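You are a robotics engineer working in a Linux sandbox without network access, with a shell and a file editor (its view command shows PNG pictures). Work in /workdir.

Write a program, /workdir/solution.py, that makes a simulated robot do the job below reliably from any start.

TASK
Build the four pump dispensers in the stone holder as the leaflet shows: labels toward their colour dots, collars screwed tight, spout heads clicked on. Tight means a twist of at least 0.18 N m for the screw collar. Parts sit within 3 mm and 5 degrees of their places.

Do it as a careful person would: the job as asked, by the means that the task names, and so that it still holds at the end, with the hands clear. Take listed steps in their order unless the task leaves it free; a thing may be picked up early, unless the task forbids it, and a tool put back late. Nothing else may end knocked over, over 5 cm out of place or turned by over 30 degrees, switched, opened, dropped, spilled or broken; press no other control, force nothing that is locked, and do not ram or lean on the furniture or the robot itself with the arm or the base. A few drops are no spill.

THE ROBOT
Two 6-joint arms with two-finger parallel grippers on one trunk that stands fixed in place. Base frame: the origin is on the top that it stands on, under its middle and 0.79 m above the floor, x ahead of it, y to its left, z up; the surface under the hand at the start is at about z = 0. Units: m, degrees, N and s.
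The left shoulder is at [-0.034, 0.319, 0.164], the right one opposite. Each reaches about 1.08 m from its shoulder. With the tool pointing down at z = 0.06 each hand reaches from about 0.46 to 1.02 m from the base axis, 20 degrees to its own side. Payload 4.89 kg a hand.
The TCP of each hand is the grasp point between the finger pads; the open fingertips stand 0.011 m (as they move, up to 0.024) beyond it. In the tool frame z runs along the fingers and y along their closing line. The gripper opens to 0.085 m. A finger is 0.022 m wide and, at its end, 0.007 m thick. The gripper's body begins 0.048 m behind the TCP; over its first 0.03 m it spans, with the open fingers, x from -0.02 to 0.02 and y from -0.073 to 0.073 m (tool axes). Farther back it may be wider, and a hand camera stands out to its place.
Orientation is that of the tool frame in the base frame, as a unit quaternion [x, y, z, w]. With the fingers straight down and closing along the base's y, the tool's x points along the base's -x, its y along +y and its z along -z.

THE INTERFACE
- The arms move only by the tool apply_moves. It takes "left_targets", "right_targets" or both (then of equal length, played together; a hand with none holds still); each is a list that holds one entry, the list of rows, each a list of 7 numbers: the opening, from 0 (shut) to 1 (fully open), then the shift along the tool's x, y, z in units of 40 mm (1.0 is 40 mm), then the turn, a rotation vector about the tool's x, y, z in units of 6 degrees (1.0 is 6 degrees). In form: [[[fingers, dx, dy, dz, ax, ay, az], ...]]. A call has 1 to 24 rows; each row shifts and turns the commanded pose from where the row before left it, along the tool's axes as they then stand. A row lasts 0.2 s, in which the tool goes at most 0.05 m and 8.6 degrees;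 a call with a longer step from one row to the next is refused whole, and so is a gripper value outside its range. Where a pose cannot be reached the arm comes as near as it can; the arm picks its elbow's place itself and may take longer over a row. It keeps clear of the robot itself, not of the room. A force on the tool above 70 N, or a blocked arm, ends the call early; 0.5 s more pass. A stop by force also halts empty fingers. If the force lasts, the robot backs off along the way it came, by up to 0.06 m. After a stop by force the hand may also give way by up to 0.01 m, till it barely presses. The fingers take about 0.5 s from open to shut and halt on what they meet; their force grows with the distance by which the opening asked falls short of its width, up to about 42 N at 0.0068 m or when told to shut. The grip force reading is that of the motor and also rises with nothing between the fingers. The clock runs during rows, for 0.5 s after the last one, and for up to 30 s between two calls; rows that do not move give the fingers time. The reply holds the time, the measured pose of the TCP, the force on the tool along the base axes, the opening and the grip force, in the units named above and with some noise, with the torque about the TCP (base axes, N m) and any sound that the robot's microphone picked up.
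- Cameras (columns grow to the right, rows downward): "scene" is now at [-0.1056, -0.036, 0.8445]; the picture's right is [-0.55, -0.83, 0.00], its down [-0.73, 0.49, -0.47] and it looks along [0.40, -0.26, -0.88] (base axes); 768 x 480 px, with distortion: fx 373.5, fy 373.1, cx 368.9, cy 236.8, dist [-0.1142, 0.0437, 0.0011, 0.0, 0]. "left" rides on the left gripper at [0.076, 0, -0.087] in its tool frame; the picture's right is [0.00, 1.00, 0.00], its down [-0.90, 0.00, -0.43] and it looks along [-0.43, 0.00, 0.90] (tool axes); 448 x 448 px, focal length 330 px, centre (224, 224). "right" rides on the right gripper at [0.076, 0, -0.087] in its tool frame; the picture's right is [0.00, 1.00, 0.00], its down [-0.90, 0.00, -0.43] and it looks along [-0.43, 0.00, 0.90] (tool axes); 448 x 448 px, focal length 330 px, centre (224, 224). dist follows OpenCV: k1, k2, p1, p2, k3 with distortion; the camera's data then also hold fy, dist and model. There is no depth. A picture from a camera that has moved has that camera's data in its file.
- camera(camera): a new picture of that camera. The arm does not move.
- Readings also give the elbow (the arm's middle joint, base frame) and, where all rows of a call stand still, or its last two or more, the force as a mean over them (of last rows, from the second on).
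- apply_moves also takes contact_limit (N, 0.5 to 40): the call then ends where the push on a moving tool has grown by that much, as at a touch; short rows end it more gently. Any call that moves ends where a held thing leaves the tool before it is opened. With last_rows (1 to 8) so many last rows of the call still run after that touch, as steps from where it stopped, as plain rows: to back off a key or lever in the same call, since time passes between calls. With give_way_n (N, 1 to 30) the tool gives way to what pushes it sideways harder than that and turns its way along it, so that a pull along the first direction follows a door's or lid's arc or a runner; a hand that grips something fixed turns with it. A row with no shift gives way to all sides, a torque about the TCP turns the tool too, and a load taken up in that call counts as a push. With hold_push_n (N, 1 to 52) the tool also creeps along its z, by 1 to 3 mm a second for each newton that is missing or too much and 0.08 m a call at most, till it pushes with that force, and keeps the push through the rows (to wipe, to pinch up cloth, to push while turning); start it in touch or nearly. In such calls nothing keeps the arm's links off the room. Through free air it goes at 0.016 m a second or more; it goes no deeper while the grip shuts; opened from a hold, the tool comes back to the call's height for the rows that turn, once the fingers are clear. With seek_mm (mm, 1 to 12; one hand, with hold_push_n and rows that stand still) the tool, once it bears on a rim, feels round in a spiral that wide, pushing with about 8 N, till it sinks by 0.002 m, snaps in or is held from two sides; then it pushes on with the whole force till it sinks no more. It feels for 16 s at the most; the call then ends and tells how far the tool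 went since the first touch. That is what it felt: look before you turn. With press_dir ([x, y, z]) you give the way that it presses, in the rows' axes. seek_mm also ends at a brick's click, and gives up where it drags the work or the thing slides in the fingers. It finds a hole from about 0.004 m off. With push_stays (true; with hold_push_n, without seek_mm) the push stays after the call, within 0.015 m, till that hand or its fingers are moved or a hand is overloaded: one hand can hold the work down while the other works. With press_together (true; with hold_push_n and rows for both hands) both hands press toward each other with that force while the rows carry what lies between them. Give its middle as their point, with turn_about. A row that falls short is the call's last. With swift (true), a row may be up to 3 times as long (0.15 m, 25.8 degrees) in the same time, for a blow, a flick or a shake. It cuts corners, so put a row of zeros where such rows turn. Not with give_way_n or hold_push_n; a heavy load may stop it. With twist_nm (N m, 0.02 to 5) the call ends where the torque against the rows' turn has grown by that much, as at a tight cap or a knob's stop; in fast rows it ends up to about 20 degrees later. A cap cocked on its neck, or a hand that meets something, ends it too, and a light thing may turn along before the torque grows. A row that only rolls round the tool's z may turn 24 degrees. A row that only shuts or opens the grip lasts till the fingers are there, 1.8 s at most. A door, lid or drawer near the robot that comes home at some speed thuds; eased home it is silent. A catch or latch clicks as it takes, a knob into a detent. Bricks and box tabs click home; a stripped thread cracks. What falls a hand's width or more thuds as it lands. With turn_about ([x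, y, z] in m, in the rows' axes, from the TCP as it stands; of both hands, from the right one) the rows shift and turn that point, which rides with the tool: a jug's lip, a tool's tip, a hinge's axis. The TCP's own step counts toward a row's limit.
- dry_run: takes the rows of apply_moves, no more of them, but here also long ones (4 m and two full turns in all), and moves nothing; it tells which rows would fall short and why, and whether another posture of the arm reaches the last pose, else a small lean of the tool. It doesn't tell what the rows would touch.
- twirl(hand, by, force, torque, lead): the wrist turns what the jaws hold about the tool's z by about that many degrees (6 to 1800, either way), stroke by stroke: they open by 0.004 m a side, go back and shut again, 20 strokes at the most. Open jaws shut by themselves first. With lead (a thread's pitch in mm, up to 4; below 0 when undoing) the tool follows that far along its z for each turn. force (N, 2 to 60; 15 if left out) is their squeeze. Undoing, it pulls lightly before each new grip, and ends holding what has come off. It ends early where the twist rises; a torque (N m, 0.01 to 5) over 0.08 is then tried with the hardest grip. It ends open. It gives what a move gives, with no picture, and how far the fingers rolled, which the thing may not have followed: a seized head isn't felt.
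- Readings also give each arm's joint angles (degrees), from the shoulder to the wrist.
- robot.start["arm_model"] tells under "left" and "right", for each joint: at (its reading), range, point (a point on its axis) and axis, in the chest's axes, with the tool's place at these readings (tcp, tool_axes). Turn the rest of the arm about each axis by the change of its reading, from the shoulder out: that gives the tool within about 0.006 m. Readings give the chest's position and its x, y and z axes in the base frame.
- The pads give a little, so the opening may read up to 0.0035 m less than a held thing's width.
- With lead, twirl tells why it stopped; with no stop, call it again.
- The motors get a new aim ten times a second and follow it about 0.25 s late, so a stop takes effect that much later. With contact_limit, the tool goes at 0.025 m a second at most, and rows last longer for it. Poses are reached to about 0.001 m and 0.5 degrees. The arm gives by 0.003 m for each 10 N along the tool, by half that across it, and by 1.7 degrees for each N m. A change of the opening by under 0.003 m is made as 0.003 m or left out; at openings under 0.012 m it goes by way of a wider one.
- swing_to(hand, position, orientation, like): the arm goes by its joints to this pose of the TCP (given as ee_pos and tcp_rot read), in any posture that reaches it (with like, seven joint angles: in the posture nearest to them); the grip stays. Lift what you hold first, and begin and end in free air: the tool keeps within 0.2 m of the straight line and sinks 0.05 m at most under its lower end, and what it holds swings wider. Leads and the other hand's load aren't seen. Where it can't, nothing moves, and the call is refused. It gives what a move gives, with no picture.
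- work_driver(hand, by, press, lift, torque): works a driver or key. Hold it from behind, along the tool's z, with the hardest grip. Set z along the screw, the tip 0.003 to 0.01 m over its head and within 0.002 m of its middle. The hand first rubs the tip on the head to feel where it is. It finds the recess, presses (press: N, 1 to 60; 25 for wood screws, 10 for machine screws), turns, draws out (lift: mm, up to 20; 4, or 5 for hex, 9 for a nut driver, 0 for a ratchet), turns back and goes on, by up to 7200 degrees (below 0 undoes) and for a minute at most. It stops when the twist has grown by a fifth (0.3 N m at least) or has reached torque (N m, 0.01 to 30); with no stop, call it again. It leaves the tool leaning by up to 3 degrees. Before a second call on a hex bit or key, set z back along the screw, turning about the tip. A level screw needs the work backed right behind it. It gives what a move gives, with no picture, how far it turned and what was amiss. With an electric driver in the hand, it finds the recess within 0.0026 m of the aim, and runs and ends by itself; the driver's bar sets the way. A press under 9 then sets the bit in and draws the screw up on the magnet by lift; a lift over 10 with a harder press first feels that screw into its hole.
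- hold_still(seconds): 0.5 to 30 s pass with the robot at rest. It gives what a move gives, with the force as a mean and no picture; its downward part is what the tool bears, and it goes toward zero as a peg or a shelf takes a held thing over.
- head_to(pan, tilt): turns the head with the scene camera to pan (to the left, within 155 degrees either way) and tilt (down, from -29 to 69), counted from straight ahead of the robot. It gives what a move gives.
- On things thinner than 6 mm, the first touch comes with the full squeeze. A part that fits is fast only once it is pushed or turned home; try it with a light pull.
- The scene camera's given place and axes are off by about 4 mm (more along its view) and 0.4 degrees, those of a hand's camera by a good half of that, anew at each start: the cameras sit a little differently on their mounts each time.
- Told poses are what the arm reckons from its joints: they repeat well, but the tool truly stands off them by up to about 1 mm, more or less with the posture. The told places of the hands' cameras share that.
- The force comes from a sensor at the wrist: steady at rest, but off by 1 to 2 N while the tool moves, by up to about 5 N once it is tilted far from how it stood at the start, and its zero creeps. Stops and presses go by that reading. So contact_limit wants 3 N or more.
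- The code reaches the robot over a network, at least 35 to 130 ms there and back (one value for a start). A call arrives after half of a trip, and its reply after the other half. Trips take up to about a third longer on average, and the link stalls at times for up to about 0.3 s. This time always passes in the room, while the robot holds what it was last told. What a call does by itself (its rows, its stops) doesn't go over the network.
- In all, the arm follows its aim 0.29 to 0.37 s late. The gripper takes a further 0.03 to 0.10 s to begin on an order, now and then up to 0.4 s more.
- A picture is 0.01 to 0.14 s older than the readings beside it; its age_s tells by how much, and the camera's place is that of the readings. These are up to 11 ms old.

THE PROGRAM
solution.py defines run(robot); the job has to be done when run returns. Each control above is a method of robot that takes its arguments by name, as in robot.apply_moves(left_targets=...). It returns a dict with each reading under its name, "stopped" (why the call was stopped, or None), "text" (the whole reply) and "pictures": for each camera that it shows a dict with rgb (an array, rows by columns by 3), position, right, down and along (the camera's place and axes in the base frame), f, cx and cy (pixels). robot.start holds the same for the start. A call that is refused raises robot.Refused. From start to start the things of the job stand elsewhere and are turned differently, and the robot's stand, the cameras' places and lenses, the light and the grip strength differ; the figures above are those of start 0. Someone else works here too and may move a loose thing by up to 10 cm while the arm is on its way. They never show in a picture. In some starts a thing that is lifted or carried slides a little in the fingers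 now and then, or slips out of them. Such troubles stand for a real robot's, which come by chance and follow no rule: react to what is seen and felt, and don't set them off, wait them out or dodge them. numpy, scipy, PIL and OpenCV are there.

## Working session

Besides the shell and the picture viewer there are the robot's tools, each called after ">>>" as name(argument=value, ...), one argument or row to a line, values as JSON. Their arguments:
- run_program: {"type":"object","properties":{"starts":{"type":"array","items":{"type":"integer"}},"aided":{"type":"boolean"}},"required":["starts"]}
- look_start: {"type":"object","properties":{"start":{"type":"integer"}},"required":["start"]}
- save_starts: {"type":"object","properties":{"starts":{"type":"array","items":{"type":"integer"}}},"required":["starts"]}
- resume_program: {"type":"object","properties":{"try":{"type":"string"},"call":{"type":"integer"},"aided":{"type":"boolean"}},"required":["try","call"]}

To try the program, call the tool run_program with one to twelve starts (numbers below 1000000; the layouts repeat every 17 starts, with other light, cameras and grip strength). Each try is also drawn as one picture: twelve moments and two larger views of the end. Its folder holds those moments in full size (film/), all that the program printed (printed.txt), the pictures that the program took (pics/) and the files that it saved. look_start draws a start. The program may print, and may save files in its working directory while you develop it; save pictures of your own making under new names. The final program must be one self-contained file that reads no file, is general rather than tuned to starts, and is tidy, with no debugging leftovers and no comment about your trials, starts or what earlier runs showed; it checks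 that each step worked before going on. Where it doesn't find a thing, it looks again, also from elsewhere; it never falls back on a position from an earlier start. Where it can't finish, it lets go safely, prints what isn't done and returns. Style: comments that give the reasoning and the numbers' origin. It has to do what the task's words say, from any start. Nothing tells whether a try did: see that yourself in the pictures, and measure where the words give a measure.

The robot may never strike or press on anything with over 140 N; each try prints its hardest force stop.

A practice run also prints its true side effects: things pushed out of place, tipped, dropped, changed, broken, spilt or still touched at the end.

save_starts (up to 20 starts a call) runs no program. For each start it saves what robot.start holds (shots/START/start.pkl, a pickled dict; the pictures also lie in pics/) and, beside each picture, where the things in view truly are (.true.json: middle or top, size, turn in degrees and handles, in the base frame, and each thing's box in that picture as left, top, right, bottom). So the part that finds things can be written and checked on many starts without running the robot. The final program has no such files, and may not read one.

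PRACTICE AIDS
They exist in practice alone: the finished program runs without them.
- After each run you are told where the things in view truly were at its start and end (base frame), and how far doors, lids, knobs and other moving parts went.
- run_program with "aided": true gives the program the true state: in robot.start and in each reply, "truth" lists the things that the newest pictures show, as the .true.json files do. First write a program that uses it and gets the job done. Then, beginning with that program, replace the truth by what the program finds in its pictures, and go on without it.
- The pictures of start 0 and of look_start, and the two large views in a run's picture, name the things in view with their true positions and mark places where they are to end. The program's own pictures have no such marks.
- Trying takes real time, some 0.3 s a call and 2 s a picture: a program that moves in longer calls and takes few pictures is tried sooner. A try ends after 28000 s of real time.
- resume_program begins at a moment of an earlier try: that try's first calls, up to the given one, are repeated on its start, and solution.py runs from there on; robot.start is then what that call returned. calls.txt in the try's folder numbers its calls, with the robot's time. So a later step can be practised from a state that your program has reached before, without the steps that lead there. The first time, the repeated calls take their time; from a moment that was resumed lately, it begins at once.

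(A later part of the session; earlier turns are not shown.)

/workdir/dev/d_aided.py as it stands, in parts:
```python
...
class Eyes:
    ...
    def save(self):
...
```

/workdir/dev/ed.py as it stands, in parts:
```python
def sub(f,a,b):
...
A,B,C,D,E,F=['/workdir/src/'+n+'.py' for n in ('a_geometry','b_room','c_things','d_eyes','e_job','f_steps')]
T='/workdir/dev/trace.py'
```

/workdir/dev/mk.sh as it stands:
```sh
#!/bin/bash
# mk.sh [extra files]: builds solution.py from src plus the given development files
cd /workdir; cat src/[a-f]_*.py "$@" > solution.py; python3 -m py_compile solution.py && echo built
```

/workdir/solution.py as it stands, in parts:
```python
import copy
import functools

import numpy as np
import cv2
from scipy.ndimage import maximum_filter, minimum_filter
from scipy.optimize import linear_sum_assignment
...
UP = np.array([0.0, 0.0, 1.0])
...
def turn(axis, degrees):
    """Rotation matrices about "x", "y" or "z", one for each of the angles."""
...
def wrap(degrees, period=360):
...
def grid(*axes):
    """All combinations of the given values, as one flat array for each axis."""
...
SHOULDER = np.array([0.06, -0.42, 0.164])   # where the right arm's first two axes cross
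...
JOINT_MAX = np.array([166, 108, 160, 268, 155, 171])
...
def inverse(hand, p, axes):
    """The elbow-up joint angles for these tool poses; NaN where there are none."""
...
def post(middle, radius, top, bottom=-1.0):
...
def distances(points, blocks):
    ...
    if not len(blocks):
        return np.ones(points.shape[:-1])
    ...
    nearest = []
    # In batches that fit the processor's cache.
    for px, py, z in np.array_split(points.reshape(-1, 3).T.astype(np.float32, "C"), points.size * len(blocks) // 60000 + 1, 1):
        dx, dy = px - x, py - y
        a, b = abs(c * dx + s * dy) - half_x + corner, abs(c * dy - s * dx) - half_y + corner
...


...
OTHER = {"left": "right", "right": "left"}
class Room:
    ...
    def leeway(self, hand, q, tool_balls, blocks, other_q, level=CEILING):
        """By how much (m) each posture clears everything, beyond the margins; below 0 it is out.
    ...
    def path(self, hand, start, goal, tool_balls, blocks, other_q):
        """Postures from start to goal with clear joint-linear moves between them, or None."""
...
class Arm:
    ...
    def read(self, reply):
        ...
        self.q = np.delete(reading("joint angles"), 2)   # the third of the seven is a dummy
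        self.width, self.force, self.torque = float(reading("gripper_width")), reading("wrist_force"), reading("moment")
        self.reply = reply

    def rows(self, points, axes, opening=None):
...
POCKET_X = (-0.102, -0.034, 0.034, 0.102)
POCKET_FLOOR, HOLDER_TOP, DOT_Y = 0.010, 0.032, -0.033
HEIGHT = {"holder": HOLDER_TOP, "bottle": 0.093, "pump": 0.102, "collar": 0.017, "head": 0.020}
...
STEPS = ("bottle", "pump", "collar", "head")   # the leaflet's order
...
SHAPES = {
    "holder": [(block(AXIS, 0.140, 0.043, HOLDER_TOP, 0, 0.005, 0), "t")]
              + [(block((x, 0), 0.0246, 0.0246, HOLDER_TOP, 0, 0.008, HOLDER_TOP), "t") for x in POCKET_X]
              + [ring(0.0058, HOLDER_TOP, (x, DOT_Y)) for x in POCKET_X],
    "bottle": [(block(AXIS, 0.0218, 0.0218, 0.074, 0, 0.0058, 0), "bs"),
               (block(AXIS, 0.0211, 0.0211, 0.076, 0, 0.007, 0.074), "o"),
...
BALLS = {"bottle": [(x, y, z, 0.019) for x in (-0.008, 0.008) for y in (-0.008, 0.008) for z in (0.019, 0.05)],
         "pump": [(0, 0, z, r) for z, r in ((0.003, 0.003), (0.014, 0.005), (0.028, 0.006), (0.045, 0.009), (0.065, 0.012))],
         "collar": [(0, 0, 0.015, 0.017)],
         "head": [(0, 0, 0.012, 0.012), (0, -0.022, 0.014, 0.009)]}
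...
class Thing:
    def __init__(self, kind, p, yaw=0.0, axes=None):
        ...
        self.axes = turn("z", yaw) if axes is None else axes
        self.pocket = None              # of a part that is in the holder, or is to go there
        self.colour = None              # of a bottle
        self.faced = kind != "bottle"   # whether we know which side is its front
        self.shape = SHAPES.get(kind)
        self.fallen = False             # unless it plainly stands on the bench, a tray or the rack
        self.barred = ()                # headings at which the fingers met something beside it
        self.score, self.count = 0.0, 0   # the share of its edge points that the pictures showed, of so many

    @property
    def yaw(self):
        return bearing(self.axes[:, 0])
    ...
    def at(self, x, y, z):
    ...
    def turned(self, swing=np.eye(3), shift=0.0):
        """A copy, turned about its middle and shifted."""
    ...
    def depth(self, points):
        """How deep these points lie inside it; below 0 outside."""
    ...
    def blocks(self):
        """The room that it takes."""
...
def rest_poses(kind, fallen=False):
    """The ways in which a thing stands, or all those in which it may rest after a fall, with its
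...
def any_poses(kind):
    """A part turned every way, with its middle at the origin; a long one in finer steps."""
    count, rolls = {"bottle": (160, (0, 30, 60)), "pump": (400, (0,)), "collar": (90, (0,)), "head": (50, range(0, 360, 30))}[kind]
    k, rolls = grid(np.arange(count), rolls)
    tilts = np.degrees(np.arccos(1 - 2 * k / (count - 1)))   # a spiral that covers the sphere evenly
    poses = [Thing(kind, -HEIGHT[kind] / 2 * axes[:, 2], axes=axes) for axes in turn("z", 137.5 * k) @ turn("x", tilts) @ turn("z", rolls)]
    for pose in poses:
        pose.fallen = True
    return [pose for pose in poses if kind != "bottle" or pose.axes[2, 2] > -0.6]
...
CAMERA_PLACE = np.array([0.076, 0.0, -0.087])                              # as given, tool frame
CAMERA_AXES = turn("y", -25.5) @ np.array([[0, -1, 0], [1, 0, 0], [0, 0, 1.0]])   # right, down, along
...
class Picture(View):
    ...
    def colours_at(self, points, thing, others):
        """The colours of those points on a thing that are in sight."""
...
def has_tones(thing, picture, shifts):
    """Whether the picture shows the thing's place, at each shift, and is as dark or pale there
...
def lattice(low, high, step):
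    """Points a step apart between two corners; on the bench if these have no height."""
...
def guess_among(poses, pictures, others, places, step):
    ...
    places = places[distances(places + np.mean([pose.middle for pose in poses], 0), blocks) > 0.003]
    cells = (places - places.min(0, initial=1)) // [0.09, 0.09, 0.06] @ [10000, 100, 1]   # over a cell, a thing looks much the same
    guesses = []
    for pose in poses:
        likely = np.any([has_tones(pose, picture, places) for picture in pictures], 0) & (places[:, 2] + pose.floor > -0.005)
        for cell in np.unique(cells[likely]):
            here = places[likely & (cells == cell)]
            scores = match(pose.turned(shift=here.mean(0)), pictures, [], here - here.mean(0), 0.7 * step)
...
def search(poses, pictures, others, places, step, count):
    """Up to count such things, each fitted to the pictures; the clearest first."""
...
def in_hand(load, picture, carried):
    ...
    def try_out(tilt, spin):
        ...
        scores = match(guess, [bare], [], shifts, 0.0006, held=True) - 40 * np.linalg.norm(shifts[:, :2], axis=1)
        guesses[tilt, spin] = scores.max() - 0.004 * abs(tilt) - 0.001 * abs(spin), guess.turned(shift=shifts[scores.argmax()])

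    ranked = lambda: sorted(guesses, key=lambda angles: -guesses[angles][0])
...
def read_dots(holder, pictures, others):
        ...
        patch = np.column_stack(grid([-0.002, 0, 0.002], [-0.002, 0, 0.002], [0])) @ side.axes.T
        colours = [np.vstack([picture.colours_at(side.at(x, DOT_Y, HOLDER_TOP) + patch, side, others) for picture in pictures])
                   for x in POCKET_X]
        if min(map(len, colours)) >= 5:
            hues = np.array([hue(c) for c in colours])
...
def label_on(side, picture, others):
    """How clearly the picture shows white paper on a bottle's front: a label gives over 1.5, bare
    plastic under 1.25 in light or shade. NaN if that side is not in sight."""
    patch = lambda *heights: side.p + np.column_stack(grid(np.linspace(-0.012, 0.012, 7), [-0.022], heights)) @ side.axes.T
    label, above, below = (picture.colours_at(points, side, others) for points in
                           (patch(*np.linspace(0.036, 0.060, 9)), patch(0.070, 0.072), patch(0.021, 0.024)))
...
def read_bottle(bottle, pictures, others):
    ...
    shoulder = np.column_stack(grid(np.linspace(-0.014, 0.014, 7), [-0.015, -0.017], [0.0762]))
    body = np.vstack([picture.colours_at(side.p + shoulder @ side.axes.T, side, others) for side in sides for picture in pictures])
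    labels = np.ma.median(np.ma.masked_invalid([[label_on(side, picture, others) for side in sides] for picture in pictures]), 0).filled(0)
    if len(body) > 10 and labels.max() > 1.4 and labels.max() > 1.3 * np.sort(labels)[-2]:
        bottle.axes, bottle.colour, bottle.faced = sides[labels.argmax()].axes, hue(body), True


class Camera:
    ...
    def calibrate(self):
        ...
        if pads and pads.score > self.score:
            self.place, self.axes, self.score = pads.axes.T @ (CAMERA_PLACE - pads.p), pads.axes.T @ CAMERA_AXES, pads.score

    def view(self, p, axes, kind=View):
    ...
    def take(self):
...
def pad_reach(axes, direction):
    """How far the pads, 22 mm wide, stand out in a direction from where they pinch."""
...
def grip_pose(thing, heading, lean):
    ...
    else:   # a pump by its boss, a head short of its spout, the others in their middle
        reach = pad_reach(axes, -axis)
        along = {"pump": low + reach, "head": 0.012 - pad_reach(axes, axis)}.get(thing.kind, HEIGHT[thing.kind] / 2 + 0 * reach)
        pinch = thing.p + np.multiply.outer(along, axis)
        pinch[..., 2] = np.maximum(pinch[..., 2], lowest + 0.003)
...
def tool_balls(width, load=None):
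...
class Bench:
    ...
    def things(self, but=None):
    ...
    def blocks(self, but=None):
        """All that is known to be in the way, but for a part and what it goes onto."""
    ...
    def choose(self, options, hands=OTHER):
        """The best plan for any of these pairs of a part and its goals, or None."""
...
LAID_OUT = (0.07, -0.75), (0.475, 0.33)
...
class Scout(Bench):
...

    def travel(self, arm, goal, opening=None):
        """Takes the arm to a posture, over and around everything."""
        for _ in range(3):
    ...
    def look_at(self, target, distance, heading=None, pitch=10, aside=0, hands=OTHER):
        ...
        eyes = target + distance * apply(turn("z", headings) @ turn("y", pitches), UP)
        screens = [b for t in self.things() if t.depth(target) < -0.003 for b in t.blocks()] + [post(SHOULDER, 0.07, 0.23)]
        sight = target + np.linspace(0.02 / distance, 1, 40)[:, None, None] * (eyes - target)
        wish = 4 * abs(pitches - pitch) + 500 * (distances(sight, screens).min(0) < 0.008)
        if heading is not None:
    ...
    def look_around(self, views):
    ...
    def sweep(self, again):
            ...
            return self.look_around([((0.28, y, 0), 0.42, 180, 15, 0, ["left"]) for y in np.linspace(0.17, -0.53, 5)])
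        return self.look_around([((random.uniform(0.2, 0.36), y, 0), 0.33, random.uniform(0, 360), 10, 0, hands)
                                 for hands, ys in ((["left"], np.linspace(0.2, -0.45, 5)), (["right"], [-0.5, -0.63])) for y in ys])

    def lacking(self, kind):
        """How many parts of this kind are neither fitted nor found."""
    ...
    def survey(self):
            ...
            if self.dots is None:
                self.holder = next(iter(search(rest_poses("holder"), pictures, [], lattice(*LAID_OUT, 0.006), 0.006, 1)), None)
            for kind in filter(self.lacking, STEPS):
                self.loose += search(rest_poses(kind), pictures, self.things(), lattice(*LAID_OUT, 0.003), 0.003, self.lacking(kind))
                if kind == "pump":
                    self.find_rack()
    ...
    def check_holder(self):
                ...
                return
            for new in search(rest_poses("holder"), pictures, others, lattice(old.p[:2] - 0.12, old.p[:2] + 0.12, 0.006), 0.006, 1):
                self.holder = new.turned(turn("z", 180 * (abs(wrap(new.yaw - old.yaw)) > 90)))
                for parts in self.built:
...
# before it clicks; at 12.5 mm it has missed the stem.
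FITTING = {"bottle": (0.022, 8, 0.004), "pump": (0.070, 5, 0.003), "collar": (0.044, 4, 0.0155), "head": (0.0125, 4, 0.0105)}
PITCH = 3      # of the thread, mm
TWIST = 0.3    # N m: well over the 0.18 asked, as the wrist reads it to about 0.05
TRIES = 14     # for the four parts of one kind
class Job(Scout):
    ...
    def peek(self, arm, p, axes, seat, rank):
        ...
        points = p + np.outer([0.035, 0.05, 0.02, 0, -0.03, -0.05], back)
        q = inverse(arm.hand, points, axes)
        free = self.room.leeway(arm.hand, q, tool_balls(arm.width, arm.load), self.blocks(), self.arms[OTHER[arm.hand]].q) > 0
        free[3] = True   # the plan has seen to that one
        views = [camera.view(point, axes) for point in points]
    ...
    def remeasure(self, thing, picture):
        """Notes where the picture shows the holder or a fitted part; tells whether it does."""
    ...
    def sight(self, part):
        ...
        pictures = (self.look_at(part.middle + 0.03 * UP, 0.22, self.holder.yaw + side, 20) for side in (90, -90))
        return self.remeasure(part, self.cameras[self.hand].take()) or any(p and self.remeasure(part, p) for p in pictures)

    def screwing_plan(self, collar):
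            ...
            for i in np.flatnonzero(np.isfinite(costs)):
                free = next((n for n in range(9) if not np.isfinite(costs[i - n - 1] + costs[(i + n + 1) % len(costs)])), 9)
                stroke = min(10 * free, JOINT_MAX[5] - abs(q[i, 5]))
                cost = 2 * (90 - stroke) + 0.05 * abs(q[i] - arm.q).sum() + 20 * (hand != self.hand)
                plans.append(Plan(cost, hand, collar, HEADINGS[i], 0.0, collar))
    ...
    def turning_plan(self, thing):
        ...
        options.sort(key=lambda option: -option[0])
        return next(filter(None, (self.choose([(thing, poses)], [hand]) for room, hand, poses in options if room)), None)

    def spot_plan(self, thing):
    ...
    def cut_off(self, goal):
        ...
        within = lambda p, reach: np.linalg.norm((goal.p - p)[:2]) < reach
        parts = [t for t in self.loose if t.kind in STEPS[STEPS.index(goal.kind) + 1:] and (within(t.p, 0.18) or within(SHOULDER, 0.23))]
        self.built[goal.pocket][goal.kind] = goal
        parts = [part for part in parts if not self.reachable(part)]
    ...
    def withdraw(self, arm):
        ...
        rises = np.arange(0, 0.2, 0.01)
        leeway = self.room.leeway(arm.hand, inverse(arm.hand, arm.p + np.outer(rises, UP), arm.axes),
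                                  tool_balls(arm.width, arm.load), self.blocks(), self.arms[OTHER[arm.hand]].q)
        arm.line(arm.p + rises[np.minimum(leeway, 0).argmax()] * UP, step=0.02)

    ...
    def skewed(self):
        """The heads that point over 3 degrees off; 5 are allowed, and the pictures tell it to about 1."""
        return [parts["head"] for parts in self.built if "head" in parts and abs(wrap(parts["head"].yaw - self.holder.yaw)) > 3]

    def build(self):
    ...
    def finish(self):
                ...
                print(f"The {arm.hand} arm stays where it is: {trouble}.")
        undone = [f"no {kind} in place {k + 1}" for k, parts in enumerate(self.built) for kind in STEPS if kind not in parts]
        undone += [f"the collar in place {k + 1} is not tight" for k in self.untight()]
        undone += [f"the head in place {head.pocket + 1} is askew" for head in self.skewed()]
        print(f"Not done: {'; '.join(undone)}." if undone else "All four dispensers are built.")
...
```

```bash
cd /workdir; cat dev/ed.py; grep -n "\.force\|\.torque" dev/trace.py dev/x_*.py | head; cat > /tmp/e.py <<'E'
import sys
sys.path.insert(0,'/workdir/dev'); from ed import *
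sub(A,'''import copy
import functools

import numpy as np
import cv2
''','''"""Builds four pump dispensers in a stone holder.

The hand cameras find the holder and the parts by the edges of their shapes. One arm works while the
other is parked. In the leaflet's order go in the bottles, each with its label toward the dot of its
colour, the pumps, the collars, which are screwed on till the wrist feels the twist, and the heads,
which are pushed on till they snap. Every part is measured just before it is taken, again in the
fingers, and looked for in its place afterwards; one that was moved or has fallen is found anew.
"""
import copy
import functools

import cv2
import numpy as np
''')
sub(B,'''    # In batches that fit the processor's cache.
    for px, py, z in np.array_split(points.reshape(-1, 3).T.astype(np.float32, "C"), points.size * len(blocks) // 60000 + 1, 1):
''','''    batches = points.size * len(blocks) // 60000 + 1   # each fits the processor's cache
    for px, py, z in np.array_split(points.reshape(-1, 3).T.astype(np.float32, "C"), batches, 1):
''')
sub(B,'''        self.width, self.force, self.torque = float(reading("gripper_width")), reading("wrist_force"), reading("moment")
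        self.reply = reply
''','''        self.width, self.reply = float(reading("gripper_width")), reply
''')
sub(C,'''         "pump": [(0, 0, z, r) for z, r in ((0.003, 0.003), (0.014, 0.005), (0.028, 0.006), (0.045, 0.009), (0.065, 0.012))],
''','''         "pump": [(0, 0, 0.003, 0.003), (0, 0, 0.014, 0.005), (0, 0, 0.028, 0.006), (0, 0, 0.045, 0.009),
                  (0, 0, 0.065, 0.012)],
''')
sub(C,'''    count, rolls = {"bottle": (160, (0, 30, 60)), "pump": (400, (0,)), "collar": (90, (0,)), "head": (50, range(0, 360, 30))}[kind]
''','''    count, rolls = {"bottle": (160, (0, 30, 60)), "pump": (400, (0,)),
                    "collar": (90, (0,)), "head": (50, range(0, 360, 30))}[kind]
''')
sub(C,'''    poses = [Thing(kind, -HEIGHT[kind] / 2 * axes[:, 2], axes=axes) for axes in turn("z", 137.5 * k) @ turn("x", tilts) @ turn("z", rolls)]
''','''    poses = [Thing(kind, -HEIGHT[kind] / 2 * axes[:, 2], axes=axes)
             for axes in turn("z", 137.5 * k) @ turn("x", tilts) @ turn("z", rolls)]
''')
sub(C,'''        self.pocket = None              # of a part that is in the holder, or is to go there
        self.colour = None              # of a bottle
        self.faced = kind != "bottle"   # whether we know which side is its front
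        self.shape = SHAPES.get(kind)
        self.fallen = False             # unless it plainly stands on the bench, a tray or the rack
        self.barred = ()                # headings at which the fingers met something beside it
''','''        self.shape = SHAPES.get(kind)
        self.pocket = None                # of a part that is in the holder, or is to go there
        self.colour = None                # of a bottle
        self.faced = kind != "bottle"     # whether we know which side is its front
        self.fallen = False               # unless it plainly stands on the bench, a tray or the rack
        self.barred = ()                  # headings at which the fingers met something beside it
''')
sub(D,'''    cells = (places - places.min(0, initial=1)) // [0.09, 0.09, 0.06] @ [10000, 100, 1]   # over a cell, a thing looks much the same
''','''    # Over a cell of 0.09 m, a thing looks much the same.
    cells = (places - places.min(0, initial=1)) // [0.09, 0.09, 0.06] @ [10000, 100, 1]
''')
sub(D,'''        likely = np.any([has_tones(pose, picture, places) for picture in pictures], 0) & (places[:, 2] + pose.floor > -0.005)
''','''        likely = np.any([has_tones(pose, picture, places) for picture in pictures], 0)
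        likely &= places[:, 2] + pose.floor > -0.005
''')
sub(D,'''        guesses[tilt, spin] = scores.max() - 0.004 * abs(tilt) - 0.001 * abs(spin), guess.turned(shift=shifts[scores.argmax()])
''','''        score = scores.max() - 0.004 * abs(tilt) - 0.001 * abs(spin)
        guesses[tilt, spin] = score, guess.turned(shift=shifts[scores.argmax()])
''')
sub(D,'''        colours = [np.vstack([picture.colours_at(side.at(x, DOT_Y, HOLDER_TOP) + patch, side, others) for picture in pictures])
                   for x in POCKET_X]
''','''        dots = [side.at(x, DOT_Y, HOLDER_TOP) + patch for x in POCKET_X]
        colours = [np.vstack([picture.colours_at(dot, side, others) for picture in pictures]) for dot in dots]
''')
sub(D,'''    patch = lambda *heights: side.p + np.column_stack(grid(np.linspace(-0.012, 0.012, 7), [-0.022], heights)) @ side.axes.T
''','''    across = np.linspace(-0.012, 0.012, 7)
    patch = lambda *heights: side.p + np.column_stack(grid(across, [-0.022], heights)) @ side.axes.T
''')
sub(D,'''    body = np.vstack([picture.colours_at(side.p + shoulder @ side.axes.T, side, others) for side in sides for picture in pictures])
    labels = np.ma.median(np.ma.masked_invalid([[label_on(side, picture, others) for side in sides] for picture in pictures]), 0).filled(0)
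''','''    body = np.vstack([picture.colours_at(side.p + shoulder @ side.axes.T, side, others)
                      for side in sides for picture in pictures])
    labels = [[label_on(side, picture, others) for side in sides] for picture in pictures]
    labels = np.ma.median(np.ma.masked_invalid(labels), 0).filled(0)
''')
sub(D,'''            self.place, self.axes, self.score = pads.axes.T @ (CAMERA_PLACE - pads.p), pads.axes.T @ CAMERA_AXES, pads.score
''','''            self.place, self.axes = pads.axes.T @ (CAMERA_PLACE - pads.p), pads.axes.T @ CAMERA_AXES
            self.score = pads.score
''')
sub(E_ if False else E,'''        reach = pad_reach(axes, -axis)
        along = {"pump": low + reach, "head": 0.012 - pad_reach(axes, axis)}.get(thing.kind, HEIGHT[thing.kind] / 2 + 0 * reach)
''','''        along = {"pump": low + pad_reach(axes, -axis), "head": 0.012 - pad_reach(axes, axis)}.get(
            thing.kind, np.full(np.shape(lowest), HEIGHT[thing.kind] / 2))
''')
sub(E,'''        screens = [b for t in self.things() if t.depth(target) < -0.003 for b in t.blocks()] + [post(SHOULDER, 0.07, 0.23)]
''','''        screens = [b for t in self.things() if t.depth(target) < -0.003 for b in t.blocks()]
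        screens.append(post(SHOULDER, 0.07, 0.23))
''')
sub(E,'''        return self.look_around([((random.uniform(0.2, 0.36), y, 0), 0.33, random.uniform(0, 360), 10, 0, hands)
                                 for hands, ys in ((["left"], np.linspace(0.2, -0.45, 5)), (["right"], [-0.5, -0.63])) for y in ys])
''','''        stops = [("left", y) for y in np.linspace(0.2, -0.45, 5)] + [("right", -0.5), ("right", -0.63)]
        return self.look_around([((random.uniform(0.2, 0.36), y, 0), 0.33, random.uniform(0, 360), 10, 0, [hand])
                                 for hand, y in stops])
''')
sub(E,'''                self.holder = next(iter(search(rest_poses("holder"), pictures, [], lattice(*LAID_OUT, 0.006), 0.006, 1)), None)
            for kind in filter(self.lacking, STEPS):
                self.loose += search(rest_poses(kind), pictures, self.things(), lattice(*LAID_OUT, 0.003), 0.003, self.lacking(kind))
''','''                found = search(rest_poses("holder"), pictures, [], lattice(*LAID_OUT, 0.006), 0.006, 1)
                self.holder = found[0] if found else None
            for kind in filter(self.lacking, STEPS):
                places = lattice(*LAID_OUT, 0.003)
                self.loose += search(rest_poses(kind), pictures, self.things(), places, 0.003, self.lacking(kind))
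''')
sub(E,'''            for new in search(rest_poses("holder"), pictures, others, lattice(old.p[:2] - 0.12, old.p[:2] + 0.12, 0.006), 0.006, 1):
''','''            places = lattice(old.p[:2] - 0.12, old.p[:2] + 0.12, 0.006)
            for new in search(rest_poses("holder"), pictures, others, places, 0.006, 1):
''')
sub(F,'''FITTING = {"bottle": (0.022, 8, 0.004), "pump": (0.070, 5, 0.003), "collar": (0.044, 4, 0.0155), "head": (0.0125, 4, 0.0105)}
''','''FITTING = {"bottle": (0.022, 8, 0.004), "pump": (0.070, 5, 0.003),
           "collar": (0.044, 4, 0.0155), "head": (0.0125, 4, 0.0105)}
''')
sub(F,'''        q = inverse(arm.hand, points, axes)
        free = self.room.leeway(arm.hand, q, tool_balls(arm.width, arm.load), self.blocks(), self.arms[OTHER[arm.hand]].q) > 0
''','''        q = inverse(arm.hand, points, axes)
        free = self.leeway(arm, q) > 0
''')
sub(F,'''        leeway = self.room.leeway(arm.hand, inverse(arm.hand, arm.p + np.outer(rises, UP), arm.axes),
                                  tool_balls(arm.width, arm.load), self.blocks(), self.arms[OTHER[arm.hand]].q)
''','''        leeway = self.leeway(arm, inverse(arm.hand, arm.p + np.outer(rises, UP), arm.axes))
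''')
sub(E,'''    def travel(self, arm, goal, opening=None):
''','''    def leeway(self, arm, q):
        """By how much the arm, with what it holds, would clear everything in these postures."""
        other = self.arms[OTHER[arm.hand]]
        return self.room.leeway(arm.hand, q, tool_balls(arm.width, arm.load), self.blocks(), other.q)

    def travel(self, arm, goal, opening=None):
''')
sub(F,'''        return self.remeasure(part, self.cameras[self.hand].take()) or any(p and self.remeasure(part, p) for p in pictures)
''','''        return (self.remeasure(part, self.cameras[self.hand].take())
                or any(picture and self.remeasure(part, picture) for picture in pictures))
''')
sub(F,'''                free = next((n for n in range(9) if not np.isfinite(costs[i - n - 1] + costs[(i + n + 1) % len(costs)])), 9)
                stroke = min(10 * free, JOINT_MAX[5] - abs(q[i, 5]))
''','''                blocked = [n for n in range(9) if not np.isfinite(costs[i - n - 1] + costs[(i + n + 1) % len(costs)])]
                stroke = min(10 * min(blocked, default=9), JOINT_MAX[5] - abs(q[i, 5]))
''')
sub(F,'''        return next(filter(None, (self.choose([(thing, poses)], [hand]) for room, hand, poses in options if room)), None)
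''','''        plans = (self.choose([(thing, poses)], [hand]) for room, hand, poses in options if room)
        return next(filter(None, plans), None)
''')
sub(F,'''        parts = [t for t in self.loose if t.kind in STEPS[STEPS.index(goal.kind) + 1:] and (within(t.p, 0.18) or within(SHOULDER, 0.23))]
''','''        later = STEPS[STEPS.index(goal.kind) + 1:]
        parts = [t for t in self.loose if t.kind in later and (within(t.p, 0.18) or within(SHOULDER, 0.23))]
''')
sub(F,'''        return [parts["head"] for parts in self.built if "head" in parts and abs(wrap(parts["head"].yaw - self.holder.yaw)) > 3]
''','''        heads = [parts["head"] for parts in self.built if "head" in parts]
        return [head for head in heads if abs(wrap(head.yaw - self.holder.yaw)) > 3]
''')
sub(F,'''        undone = [f"no {kind} in place {k + 1}" for k, parts in enumerate(self.built) for kind in STEPS if kind not in parts]
''','''        undone = [f"no {kind} in place {k + 1}"
                  for k, parts in enumerate(self.built) for kind in STEPS if kind not in parts]
''')
E
python3 /tmp/e.py && dev/mk.sh && awk 'length>120' solution.py; grep -n "force\|torque" dev/trace.py | head
```

```text
def sub(f,a,b):
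    s=open(f).read(); assert s.count(a)==1,(f,a,s.count(a)); open(f,'w').write(s.replace(a,b))
def between(f,a,b,new):
    s=open(f).read(); i=s.index(a); j=s.index(b,i); open(f,'w').write(s[:i]+new+s[j:])
A,B,C,D,E,F=['/workdir/src/'+n+'.py' for n in ('a_geometry','b_room','c_things','d_eyes','e_job','f_steps')]
T='/workdir/dev/trace.py'
dev/trace.py:63:_wrap(Arm, 'feel', lambda r, a, p, axes, force, o=None: print('    feel %s %s off %s f %s w %.1f' % (_tag(), r, (a.p - p) * 1e3, a.force, a.width * 1e3)))
built
63:_wrap(Arm, 'feel', lambda r, a, p, axes, force, o=None: print('    feel %s %s off %s f %s w %.1f' % (_tag(), r, (a.p - p) * 1e3, a.force, a.width * 1e3)))
```

```bash
cd /workdir; sed -i "s/a\.force, a\.width \* 1e3/np.array(a.reply[a.hand + '_wrist_force']), a.width * 1e3/" dev/trace.py; export OMP_NUM_THREADS=1 OPENBLAS_NUM_THREADS=1; dev/mk.sh; time python3 dev/sim.py s0 s11 2>&1 | tail -8; dev/mk.sh; md5sum solution.py
```

```text
built
s0 rack -0.49 near 0.288 L L L L | R R R15 R25 | R R25 R15 R35 sr4 sr1 sr1 sr61 | R R R R | 37s
s11 rack -0.49 near 0.244 L L L L | R R R15 R25 | R R L25 L25 sl8 sl2 sl2 sl2 | L L L L | 39s
built
99c341fbff72f596cd8118897cf4f0f2  solution.py
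real	1m18.535s
user	0m57.993s
sys	0m13.580s
```

>>> run_program(
  starts=[100,101,102,103],
)

```text
start 100: the program ran to its end; ended at 1119 s after 399 calls; force stops 0; side effects: none; picture: runs/035_start100/film.png
truly, at the start (base frame, m): stone holder middle [0.332, -0.159, 0.016], turned 7.0 degrees; square bottle middle [0.42, -0.021, 0.053], turned -90.0 degrees; square bottle middle [0.343, 0.057, 0.053], turned -90.0 degrees; square bottle middle [0.42, 0.057, 0.053], turned -90.0 degrees; square bottle middle [0.343, -0.021, 0.053], turned -90.0 degrees; dip tube pump middle [0.338, -0.493, 0.06], turned -90.0 degrees; dip tube pump middle [0.404, -0.493, 0.06], turned -90.0 degrees; screw collar middle [0.206, -0.435, 0.015], turned -90.0 degrees; spout head middle [0.313, 0.12, 0.01], turned 135.0 degrees; spout head middle [0.197, -0.303, 0.01], turned -66.0 degrees; screw collar middle [0.416, -0.585, 0.009], turned 178.0 degrees; spout head middle [0.187, 0.051, 0.016], turned -157.0 degrees; screw collar middle [0.404, -0.435, 0.015], turned -90.0 degrees; spout head middle [0.27, -0.018, 0.016], turned -120.0 degrees; flip lid middle [0.535, 0.002, 0.179], turned to -0.0 degrees (shut 0.0, open 150.0); bottle cap middle [0.561, -0.124, 0.15], turned -87.0 degrees
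truly, at the end (base frame, m): stone holder middle [0.332, -0.159, 0.016], turned 7.0 degrees; square bottle middle [0.231, -0.171, 0.057], turned 6.0 degrees; square bottle middle [0.299, -0.162, 0.057], turned 6.0 degrees; square bottle middle [0.366, -0.155, 0.057], turned 6.0 degrees; square bottle middle [0.434, -0.148, 0.057], turned 7.0 degrees; dip tube pump middle [0.231, -0.171, 0.084], turned -14.0 degrees; dip tube pump middle [0.3, -0.162, 0.084], turned -3.0 degrees; dip tube pump middle [0.434, -0.148, 0.084], turned -29.0 degrees; screw collar middle [0.231, -0.171, 0.099], turned 141.0 degrees; spout head middle [0.435, -0.157, 0.133], turned 7.0 degrees; screw collar middle [0.299, -0.162, 0.099], turned -70.0 degrees; spout head middle [0.368, -0.164, 0.133], turned 7.0 degrees; screw collar middle [0.434, -0.148, 0.099], turned -120.0 degrees; spout head middle [0.301, -0.172, 0.133], turned 6.0 degrees; screw collar middle [0.366, -0.155, 0.099], turned -6.0 degrees; spout head middle [0.232, -0.181, 0.133], turned 6.0 degrees
truly, parts that move: flip lid turns from 0 (shut) to 150 (open) degrees: -0 at the start, -0 to -0 on the way, -0 at the end; spray bottle trigger turns from 0 (shut) to 20 (open) degrees: -0 at the start, -0 to -0 on the way, -0 at the end
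All four dispensers are built.

start 101: the program ran to its end; ended at 1213 s after 424 calls; force stops 0; side effects: none; picture: runs/035_start101/film.png
truly, at the start (base frame, m): stone holder middle [0.297, -0.242, 0.016], turned -17.0 degrees; square bottle middle [0.42, -0.021, 0.053], turned -90.0 degrees; square bottle middle [0.343, 0.057, 0.053], turned -90.0 degrees; square bottle middle [0.435, 0.065, 0.053], turned 111.0 degrees; square bottle middle [0.343, -0.021, 0.053], turned -90.0 degrees; dip tube pump middle [0.404, -0.493, 0.06], turned -90.0 degrees; spout head middle [0.239, 0.078, 0.016], turned -156.0 degrees; screw collar middle [0.281, -0.419, 0.015], turned 158.0 degrees; spout head middle [0.194, -0.105, 0.01], turned 21.0 degrees; spout head middle [0.18, 0.117, 0.01], turned -59.0 degrees; screw collar middle [0.382, -0.576, 0.009], turned 137.0 degrees; spout head middle [0.204, -0.031, 0.016], turned 131.0 degrees; flip lid middle [0.535, 0.002, 0.179], turned to -0.0 degrees (shut 0.0, open 150.0); bottle cap middle [0.561, -0.124, 0.15], turned -87.0 degrees; lotion bottle middle [0.535, 0.002, 0.087], turned -90.0 degrees; bottle cap middle [0.559, -0.243, 0.185], turned -88.0 degrees
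truly, at the end (base frame, m): stone holder middle [0.297, -0.242, 0.016], turned -17.0 degrees; square bottle middle [0.2, -0.213, 0.057], turned -19.0 degrees; square bottle middle [0.265, -0.233, 0.057], turned -16.0 degrees; square bottle middle [0.33, -0.253, 0.057], turned -17.0 degrees; square bottle middle [0.395, -0.273, 0.057], turned -17.0 degrees; dip tube pump middle [0.2, -0.212, 0.084], turned -19.0 degrees; dip tube pump middle [0.265, -0.234, 0.084], turned 1.0 degrees; screw collar middle [0.2, -0.213, 0.099], turned -149.0 degrees; spout head middle [0.197, -0.222, 0.133], turned -17.0 degrees; screw collar middle [0.265, -0.233, 0.099], turned 139.0 degrees; spout head middle [0.392, -0.283, 0.133], turned -17.0 degrees; screw collar middle [0.395, -0.273, 0.099], turned -92.0 degrees; spout head middle [0.262, -0.243, 0.133], turned -16.0 degrees; screw collar middle [0.33, -0.253, 0.099], turned -178.0 degrees; spout head middle [0.326, -0.263, 0.133], turned -16.0 degrees; spray bottle middle [0.6, 0.5, 0.135], turned -75.0 degrees
truly, parts that move: flip lid turns from 0 (shut) to 150 (open) degrees: -0 at the start, -0 to -0 on the way, -0 at the end; spray bottle trigger turns from 0 (shut) to 20 (open) degrees: -0 at the start, -0 to -0 on the way, -0 at the end
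Trouble: a bottle slipped out of the fingers.
All four dispensers are built.

start 102: the program ran to its end; ended at 1806 s after 583 calls; force stops 0; side effects: none; picture: runs/035_start102/film.png
truly, at the start (base frame, m): stone holder middle [0.336, -0.215, 0.016], turned -12.0 degrees; square bottle middle [0.43, -0.005, 0.053], turned -88.0 degrees; square bottle middle [0.35, 0.07, 0.053], turned -88.0 degrees; square bottle middle [0.427, 0.073, 0.053], turned -88.0 degrees; square bottle middle [0.316, -0.009, 0.053], turned -108.0 degrees; dip tube pump middle [0.404, -0.493, 0.06], turned -90.0 degrees; screw collar middle [0.242, -0.429, 0.015], turned -5.0 degrees; spout head middle [0.291, 0.115, 0.01], turned -21.0 degrees; spout head middle [0.209, -0.102, 0.01], turned -140.0 degrees; spout head middle [0.197, 0.066, 0.016], turned 157.0 degrees; screw collar middle [0.404, -0.435, 0.015], turned -90.0 degrees; spout head middle [0.248, -0.002, 0.016], turned -122.0 degrees; flip lid middle [0.535, 0.002, 0.179], turned to -0.0 degrees (shut 0.0, open 150.0); bottle cap middle [0.561, -0.124, 0.15], turned -87.0 degrees; lotion bottle middle [0.535, 0.002, 0.087], turned -90.0 degrees; bottle cap middle [0.559, -0.243, 0.185], turned -88.0 degrees
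truly, at the end (base frame, m): stone holder middle [0.336, -0.214, 0.016], turned -12.0 degrees; square bottle middle [0.237, -0.192, 0.057], turned -13.0 degrees; square bottle middle [0.303, -0.207, 0.057], turned -11.0 degrees; square bottle middle [0.37, -0.221, 0.057], turned -12.0 degrees; square bottle middle [0.436, -0.236, 0.057], turned -15.0 degrees; screw collar middle [0.37, -0.221, 0.099], turned -40.0 degrees; spout head middle [0.433, -0.246, 0.133], turned -12.0 degrees; screw collar middle [0.237, -0.192, 0.099], turned 32.0 degrees; spout head middle [0.235, -0.202, 0.132], turned -12.0 degrees; screw collar middle [0.303, -0.207, 0.099], turned -143.0 degrees; spout head middle [0.301, -0.217, 0.133], turned -12.0 degrees; screw collar middle [0.436, -0.236, 0.099], turned -9.0 degrees; spout head middle [0.367, -0.231, 0.133], turned -13.0 degrees; spray bottle middle [0.6, 0.5, 0.135], turned -75.0 degrees; face cloth middle [0.341, 0.409, 0.003], its own corners [[0.178, 0.559, 0.004], [0.191, 0.257, 0.004], [0.495, 0.265, 0.003], [0.481, 0.566, 0.006]], 100% lying open; nail brush middle [0.4, 0.17, 0.017], turned -20.0 degrees
truly, parts that move: flip lid turns from 0 (shut) to 150 (open) degrees: -0 at the start, -0 to -0 on the way, -0 at the end; spray bottle trigger turns from 0 (shut) to 20 (open) degrees: -0 at the start, -0 to -0 on the way, -0 at the end
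Trouble: a bottle slipped out of the fingers.
Trouble: a bottle did not stay where it was put.
Trouble: a bottle slipped out of the fingers.
Trouble: the fingers did not close on a bottle.
Trouble: a head is not where it was.
Trouble: a head is not where it was.
All four dispensers are built.

start 103: the program ran to its end; ended at 1116 s after 401 calls; force stops 0; side effects: none; picture: runs/035_start103/film.png
truly, at the start (base frame, m): stone holder middle [0.297, -0.257, 0.016], turned 177.0 degrees; square bottle middle [0.42, -0.021, 0.053], turned -90.0 degrees; square bottle middle [0.281, 0.054, 0.053], turned -43.0 degrees; square bottle middle [0.42, 0.057, 0.053], turned -90.0 degrees; square bottle middle [0.343, -0.021, 0.053], turned -90.0 degrees; dip tube pump middle [0.404, -0.493, 0.06], turned -90.0 degrees; spout head middle [0.185, 0.105, 0.01], turned -17.0 degrees; screw collar middle [0.259, -0.431, 0.015], turned -123.0 degrees; spout head middle [0.221, -0.16, 0.01], turned 101.0 degrees; screw collar middle [0.405, -0.583, 0.009], turned 162.0 degrees; spout head middle [0.2, 0.034, 0.016], turned -86.0 degrees; screw collar middle [0.404, -0.435, 0.015], turned -90.0 degrees; spout head middle [0.223, -0.109, 0.01], turned -43.0 degrees; flip lid middle [0.535, 0.002, 0.179], turned to -0.0 degrees (shut 0.0, open 150.0); bottle cap middle [0.561, -0.124, 0.15], turned -87.0 degrees; lotion bottle middle [0.535, 0.002, 0.087], turned -90.0 degrees
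truly, at the end (base frame, m): stone holder middle [0.297, -0.257, 0.016], turned 177.0 degrees; square bottle middle [0.399, -0.263, 0.057], turned 177.0 degrees; square bottle middle [0.332, -0.259, 0.057], turned 177.0 degrees; square bottle middle [0.263, -0.256, 0.057], turned 177.0 degrees; square bottle middle [0.196, -0.252, 0.057], turned 177.0 degrees; dip tube pump middle [0.196, -0.253, 0.084], turned -23.0 degrees; dip tube pump middle [0.263, -0.255, 0.084], turned -24.0 degrees; dip tube pump middle [0.332, -0.26, 0.084], turned -54.0 degrees; screw collar middle [0.196, -0.252, 0.099], turned -112.0 degrees; spout head middle [0.264, -0.245, 0.133], turned 177.0 degrees; screw collar middle [0.263, -0.256, 0.099], turned -163.0 degrees; spout head middle [0.196, -0.243, 0.133], turned 176.0 degrees; screw collar middle [0.399, -0.263, 0.099], turned -155.0 degrees; spout head middle [0.399, -0.253, 0.133], turned 177.0 degrees; screw collar middle [0.332, -0.259, 0.099], turned -39.0 degrees; spout head middle [0.332, -0.25, 0.133], turned 177.0 degrees
truly, parts that move: flip lid turns from 0 (shut) to 150 (open) degrees: -0 at the start, -0 to -0 on the way, -0 at the end
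All four dispensers are built.
```

View /workdir/runs/035_start102/film.png

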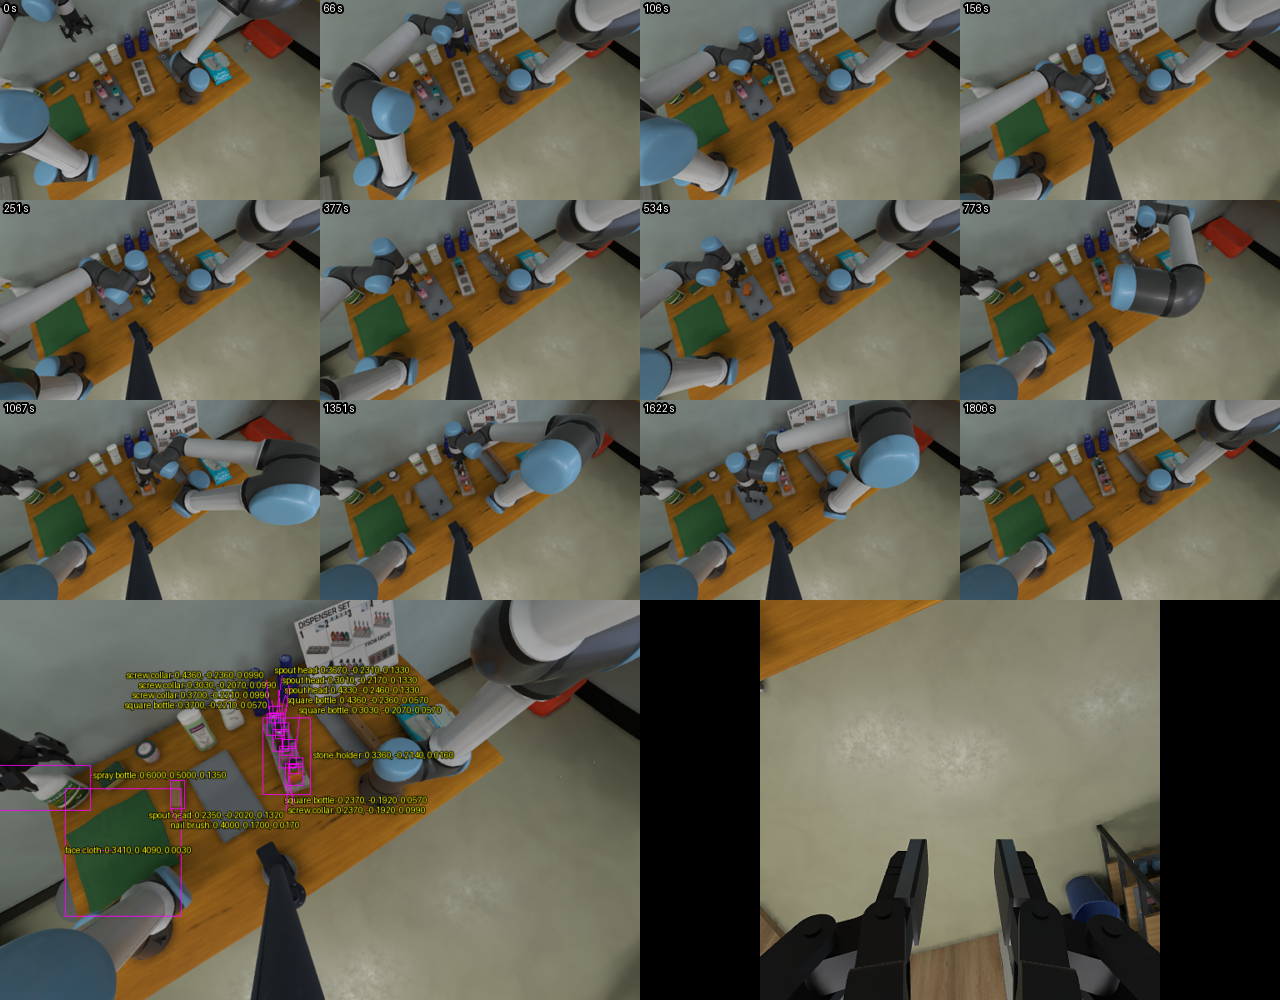

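```bash
cd /workdir; ls runs/035_start102; cat runs/035_start102/printed.txt; head -c 1500 runs/035_start102/calls.txt; ls runs/035_start102/film
```

```text
calls.txt
film
film.png
pics
printed.txt
solution.py
Trouble: a bottle slipped out of the fingers.
Trouble: a bottle did not stay where it was put.
Trouble: a bottle slipped out of the fingers.
Trouble: the fingers did not close on a bottle.
Trouble: a head is not where it was.
Trouble: a head is not where it was.
All four dispensers are built.
1 7.0 s apply_moves
2 12.8 s apply_moves
3 18.4 s apply_moves
4 21.2 s apply_moves
5 23.6 s apply_moves
6 23.7 s camera
7 25.9 s apply_moves
8 26.0 s camera
9 28.0 s apply_moves
10 28.2 s camera
11 30.6 s apply_moves
12 30.7 s camera
13 33.7 s apply_moves
14 33.8 s camera
15 66.4 s apply_moves
16 66.5 s camera
17 68.3 s apply_moves
18 68.4 s camera
19 73.3 s apply_moves
20 73.4 s camera
21 78.1 s apply_moves
22 78.2 s camera
23 81.0 s apply_moves
24 84.0 s apply_moves
25 86.0 s apply_moves
26 86.1 s camera
27 89.1 s apply_moves
28 92.0 s apply_moves
29 93.0 s apply_moves
30 94.5 s apply_moves
31 95.7 s apply_moves
32 97.0 s apply_moves
33 97.1 s camera
34 105.6 s apply_moves
35 105.7 s camera
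36 109.8 s apply_moves
37 109.9 s camera
38 129.8 s apply_moves
39 129.9 s camera
40 135.8 s apply_moves
41 135.9 s camera
42 140.5 s apply_moves
43 141.8 s apply_moves
44 141.9 s camera
45 144.4 s apply_moves
46 145.6 s apply_moves
47 148.1 s apply_moves
48 150.0 s apply_moves
49 150.1 s camera
50 152.8 s apply_moves
51 155.0 s apply_moves
52 156.2 s apply_moves
53 162.3 s apply_moves
54 163.6 s apply_moves
55 164.8 s apply_moves
56 166.7 s apply_moves
57 166.8 s camera
58 169.6 s apply_moves
59 172.6 s apply_moves
60 173.8 s apply_moves
61 179.1 s apply_moves
62 180.3 s apply_moves
63 182.7 s apply_moves
64 184.7 s apply_moves
65 184.8 s camera
66 187.3 s apply_moves
67 191.4 s apply_moves
68 192.7 s apply_moves
69 198.3 s apply_moves
70 199.5 s apply_moves
71 201.3 s apply_moves
72 2000_0s.png
01_66s.png
02_106s.png
03_156s.png
04_251s.png
05_377s.png
06_534s.png
07_773s.png
08_1067s.png
09_1351s.png
10_1622s.png
11_1806s.png
```

```bash
cd /workdir; ls runs/035_start100/pics | tail -8; cat > dev/endpics.py <<'E'
"""endpics.py out run... : for each run the hand pictures that see the holder's front best, late in the run"""
import sys, glob, json, re, numpy as np
from PIL import Image, ImageDraw
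out, runs = sys.argv[1], sys.argv[2:]
W=448; N=4
sheet = Image.new('RGB', (W*N, W*len(runs)))
for r, run in enumerate(runs):
    files = sorted(glob.glob(f'/workdir/runs/{run}/pics/*.png'), key=lambda f:int(re.findall(r'(\d+)_',f.split('/')[-1])[0]))
    files = [f for f in files if 'scene' not in f]
    for k, f in enumerate([files[i] for i in (-1,-3,-9,-15)]):
        im = Image.open(f).convert('RGB'); ImageDraw.Draw(im).text((4,4), run+' '+f.split('/')[-1], fill=(255,255,0))
        sheet.paste(im, (k*W, r*W))
sheet.save(out)
E
python3 dev/endpics.py tmp/end1.png 035_start100 035_start101 035_start102 035_start103; cat runs/035_start100/pics/$(ls runs/035_start100/pics | grep json | tail -1)
```

```text
431_left.json
431_left.png
435_left.json
435_left.png
438_left.json
438_left.png
445_left.json
445_left.png
{"position": [0.2429, -0.2457, 0.2664], "right": [-0.9907, -0.1349, 0.0192], "down": [-0.1129, 0.8917, 0.4384], "along": [-0.0763, 0.4321, -0.8986], "f": 329.8, "cx": 224.0, "cy": 224.0, "age_s": 0.019}
```

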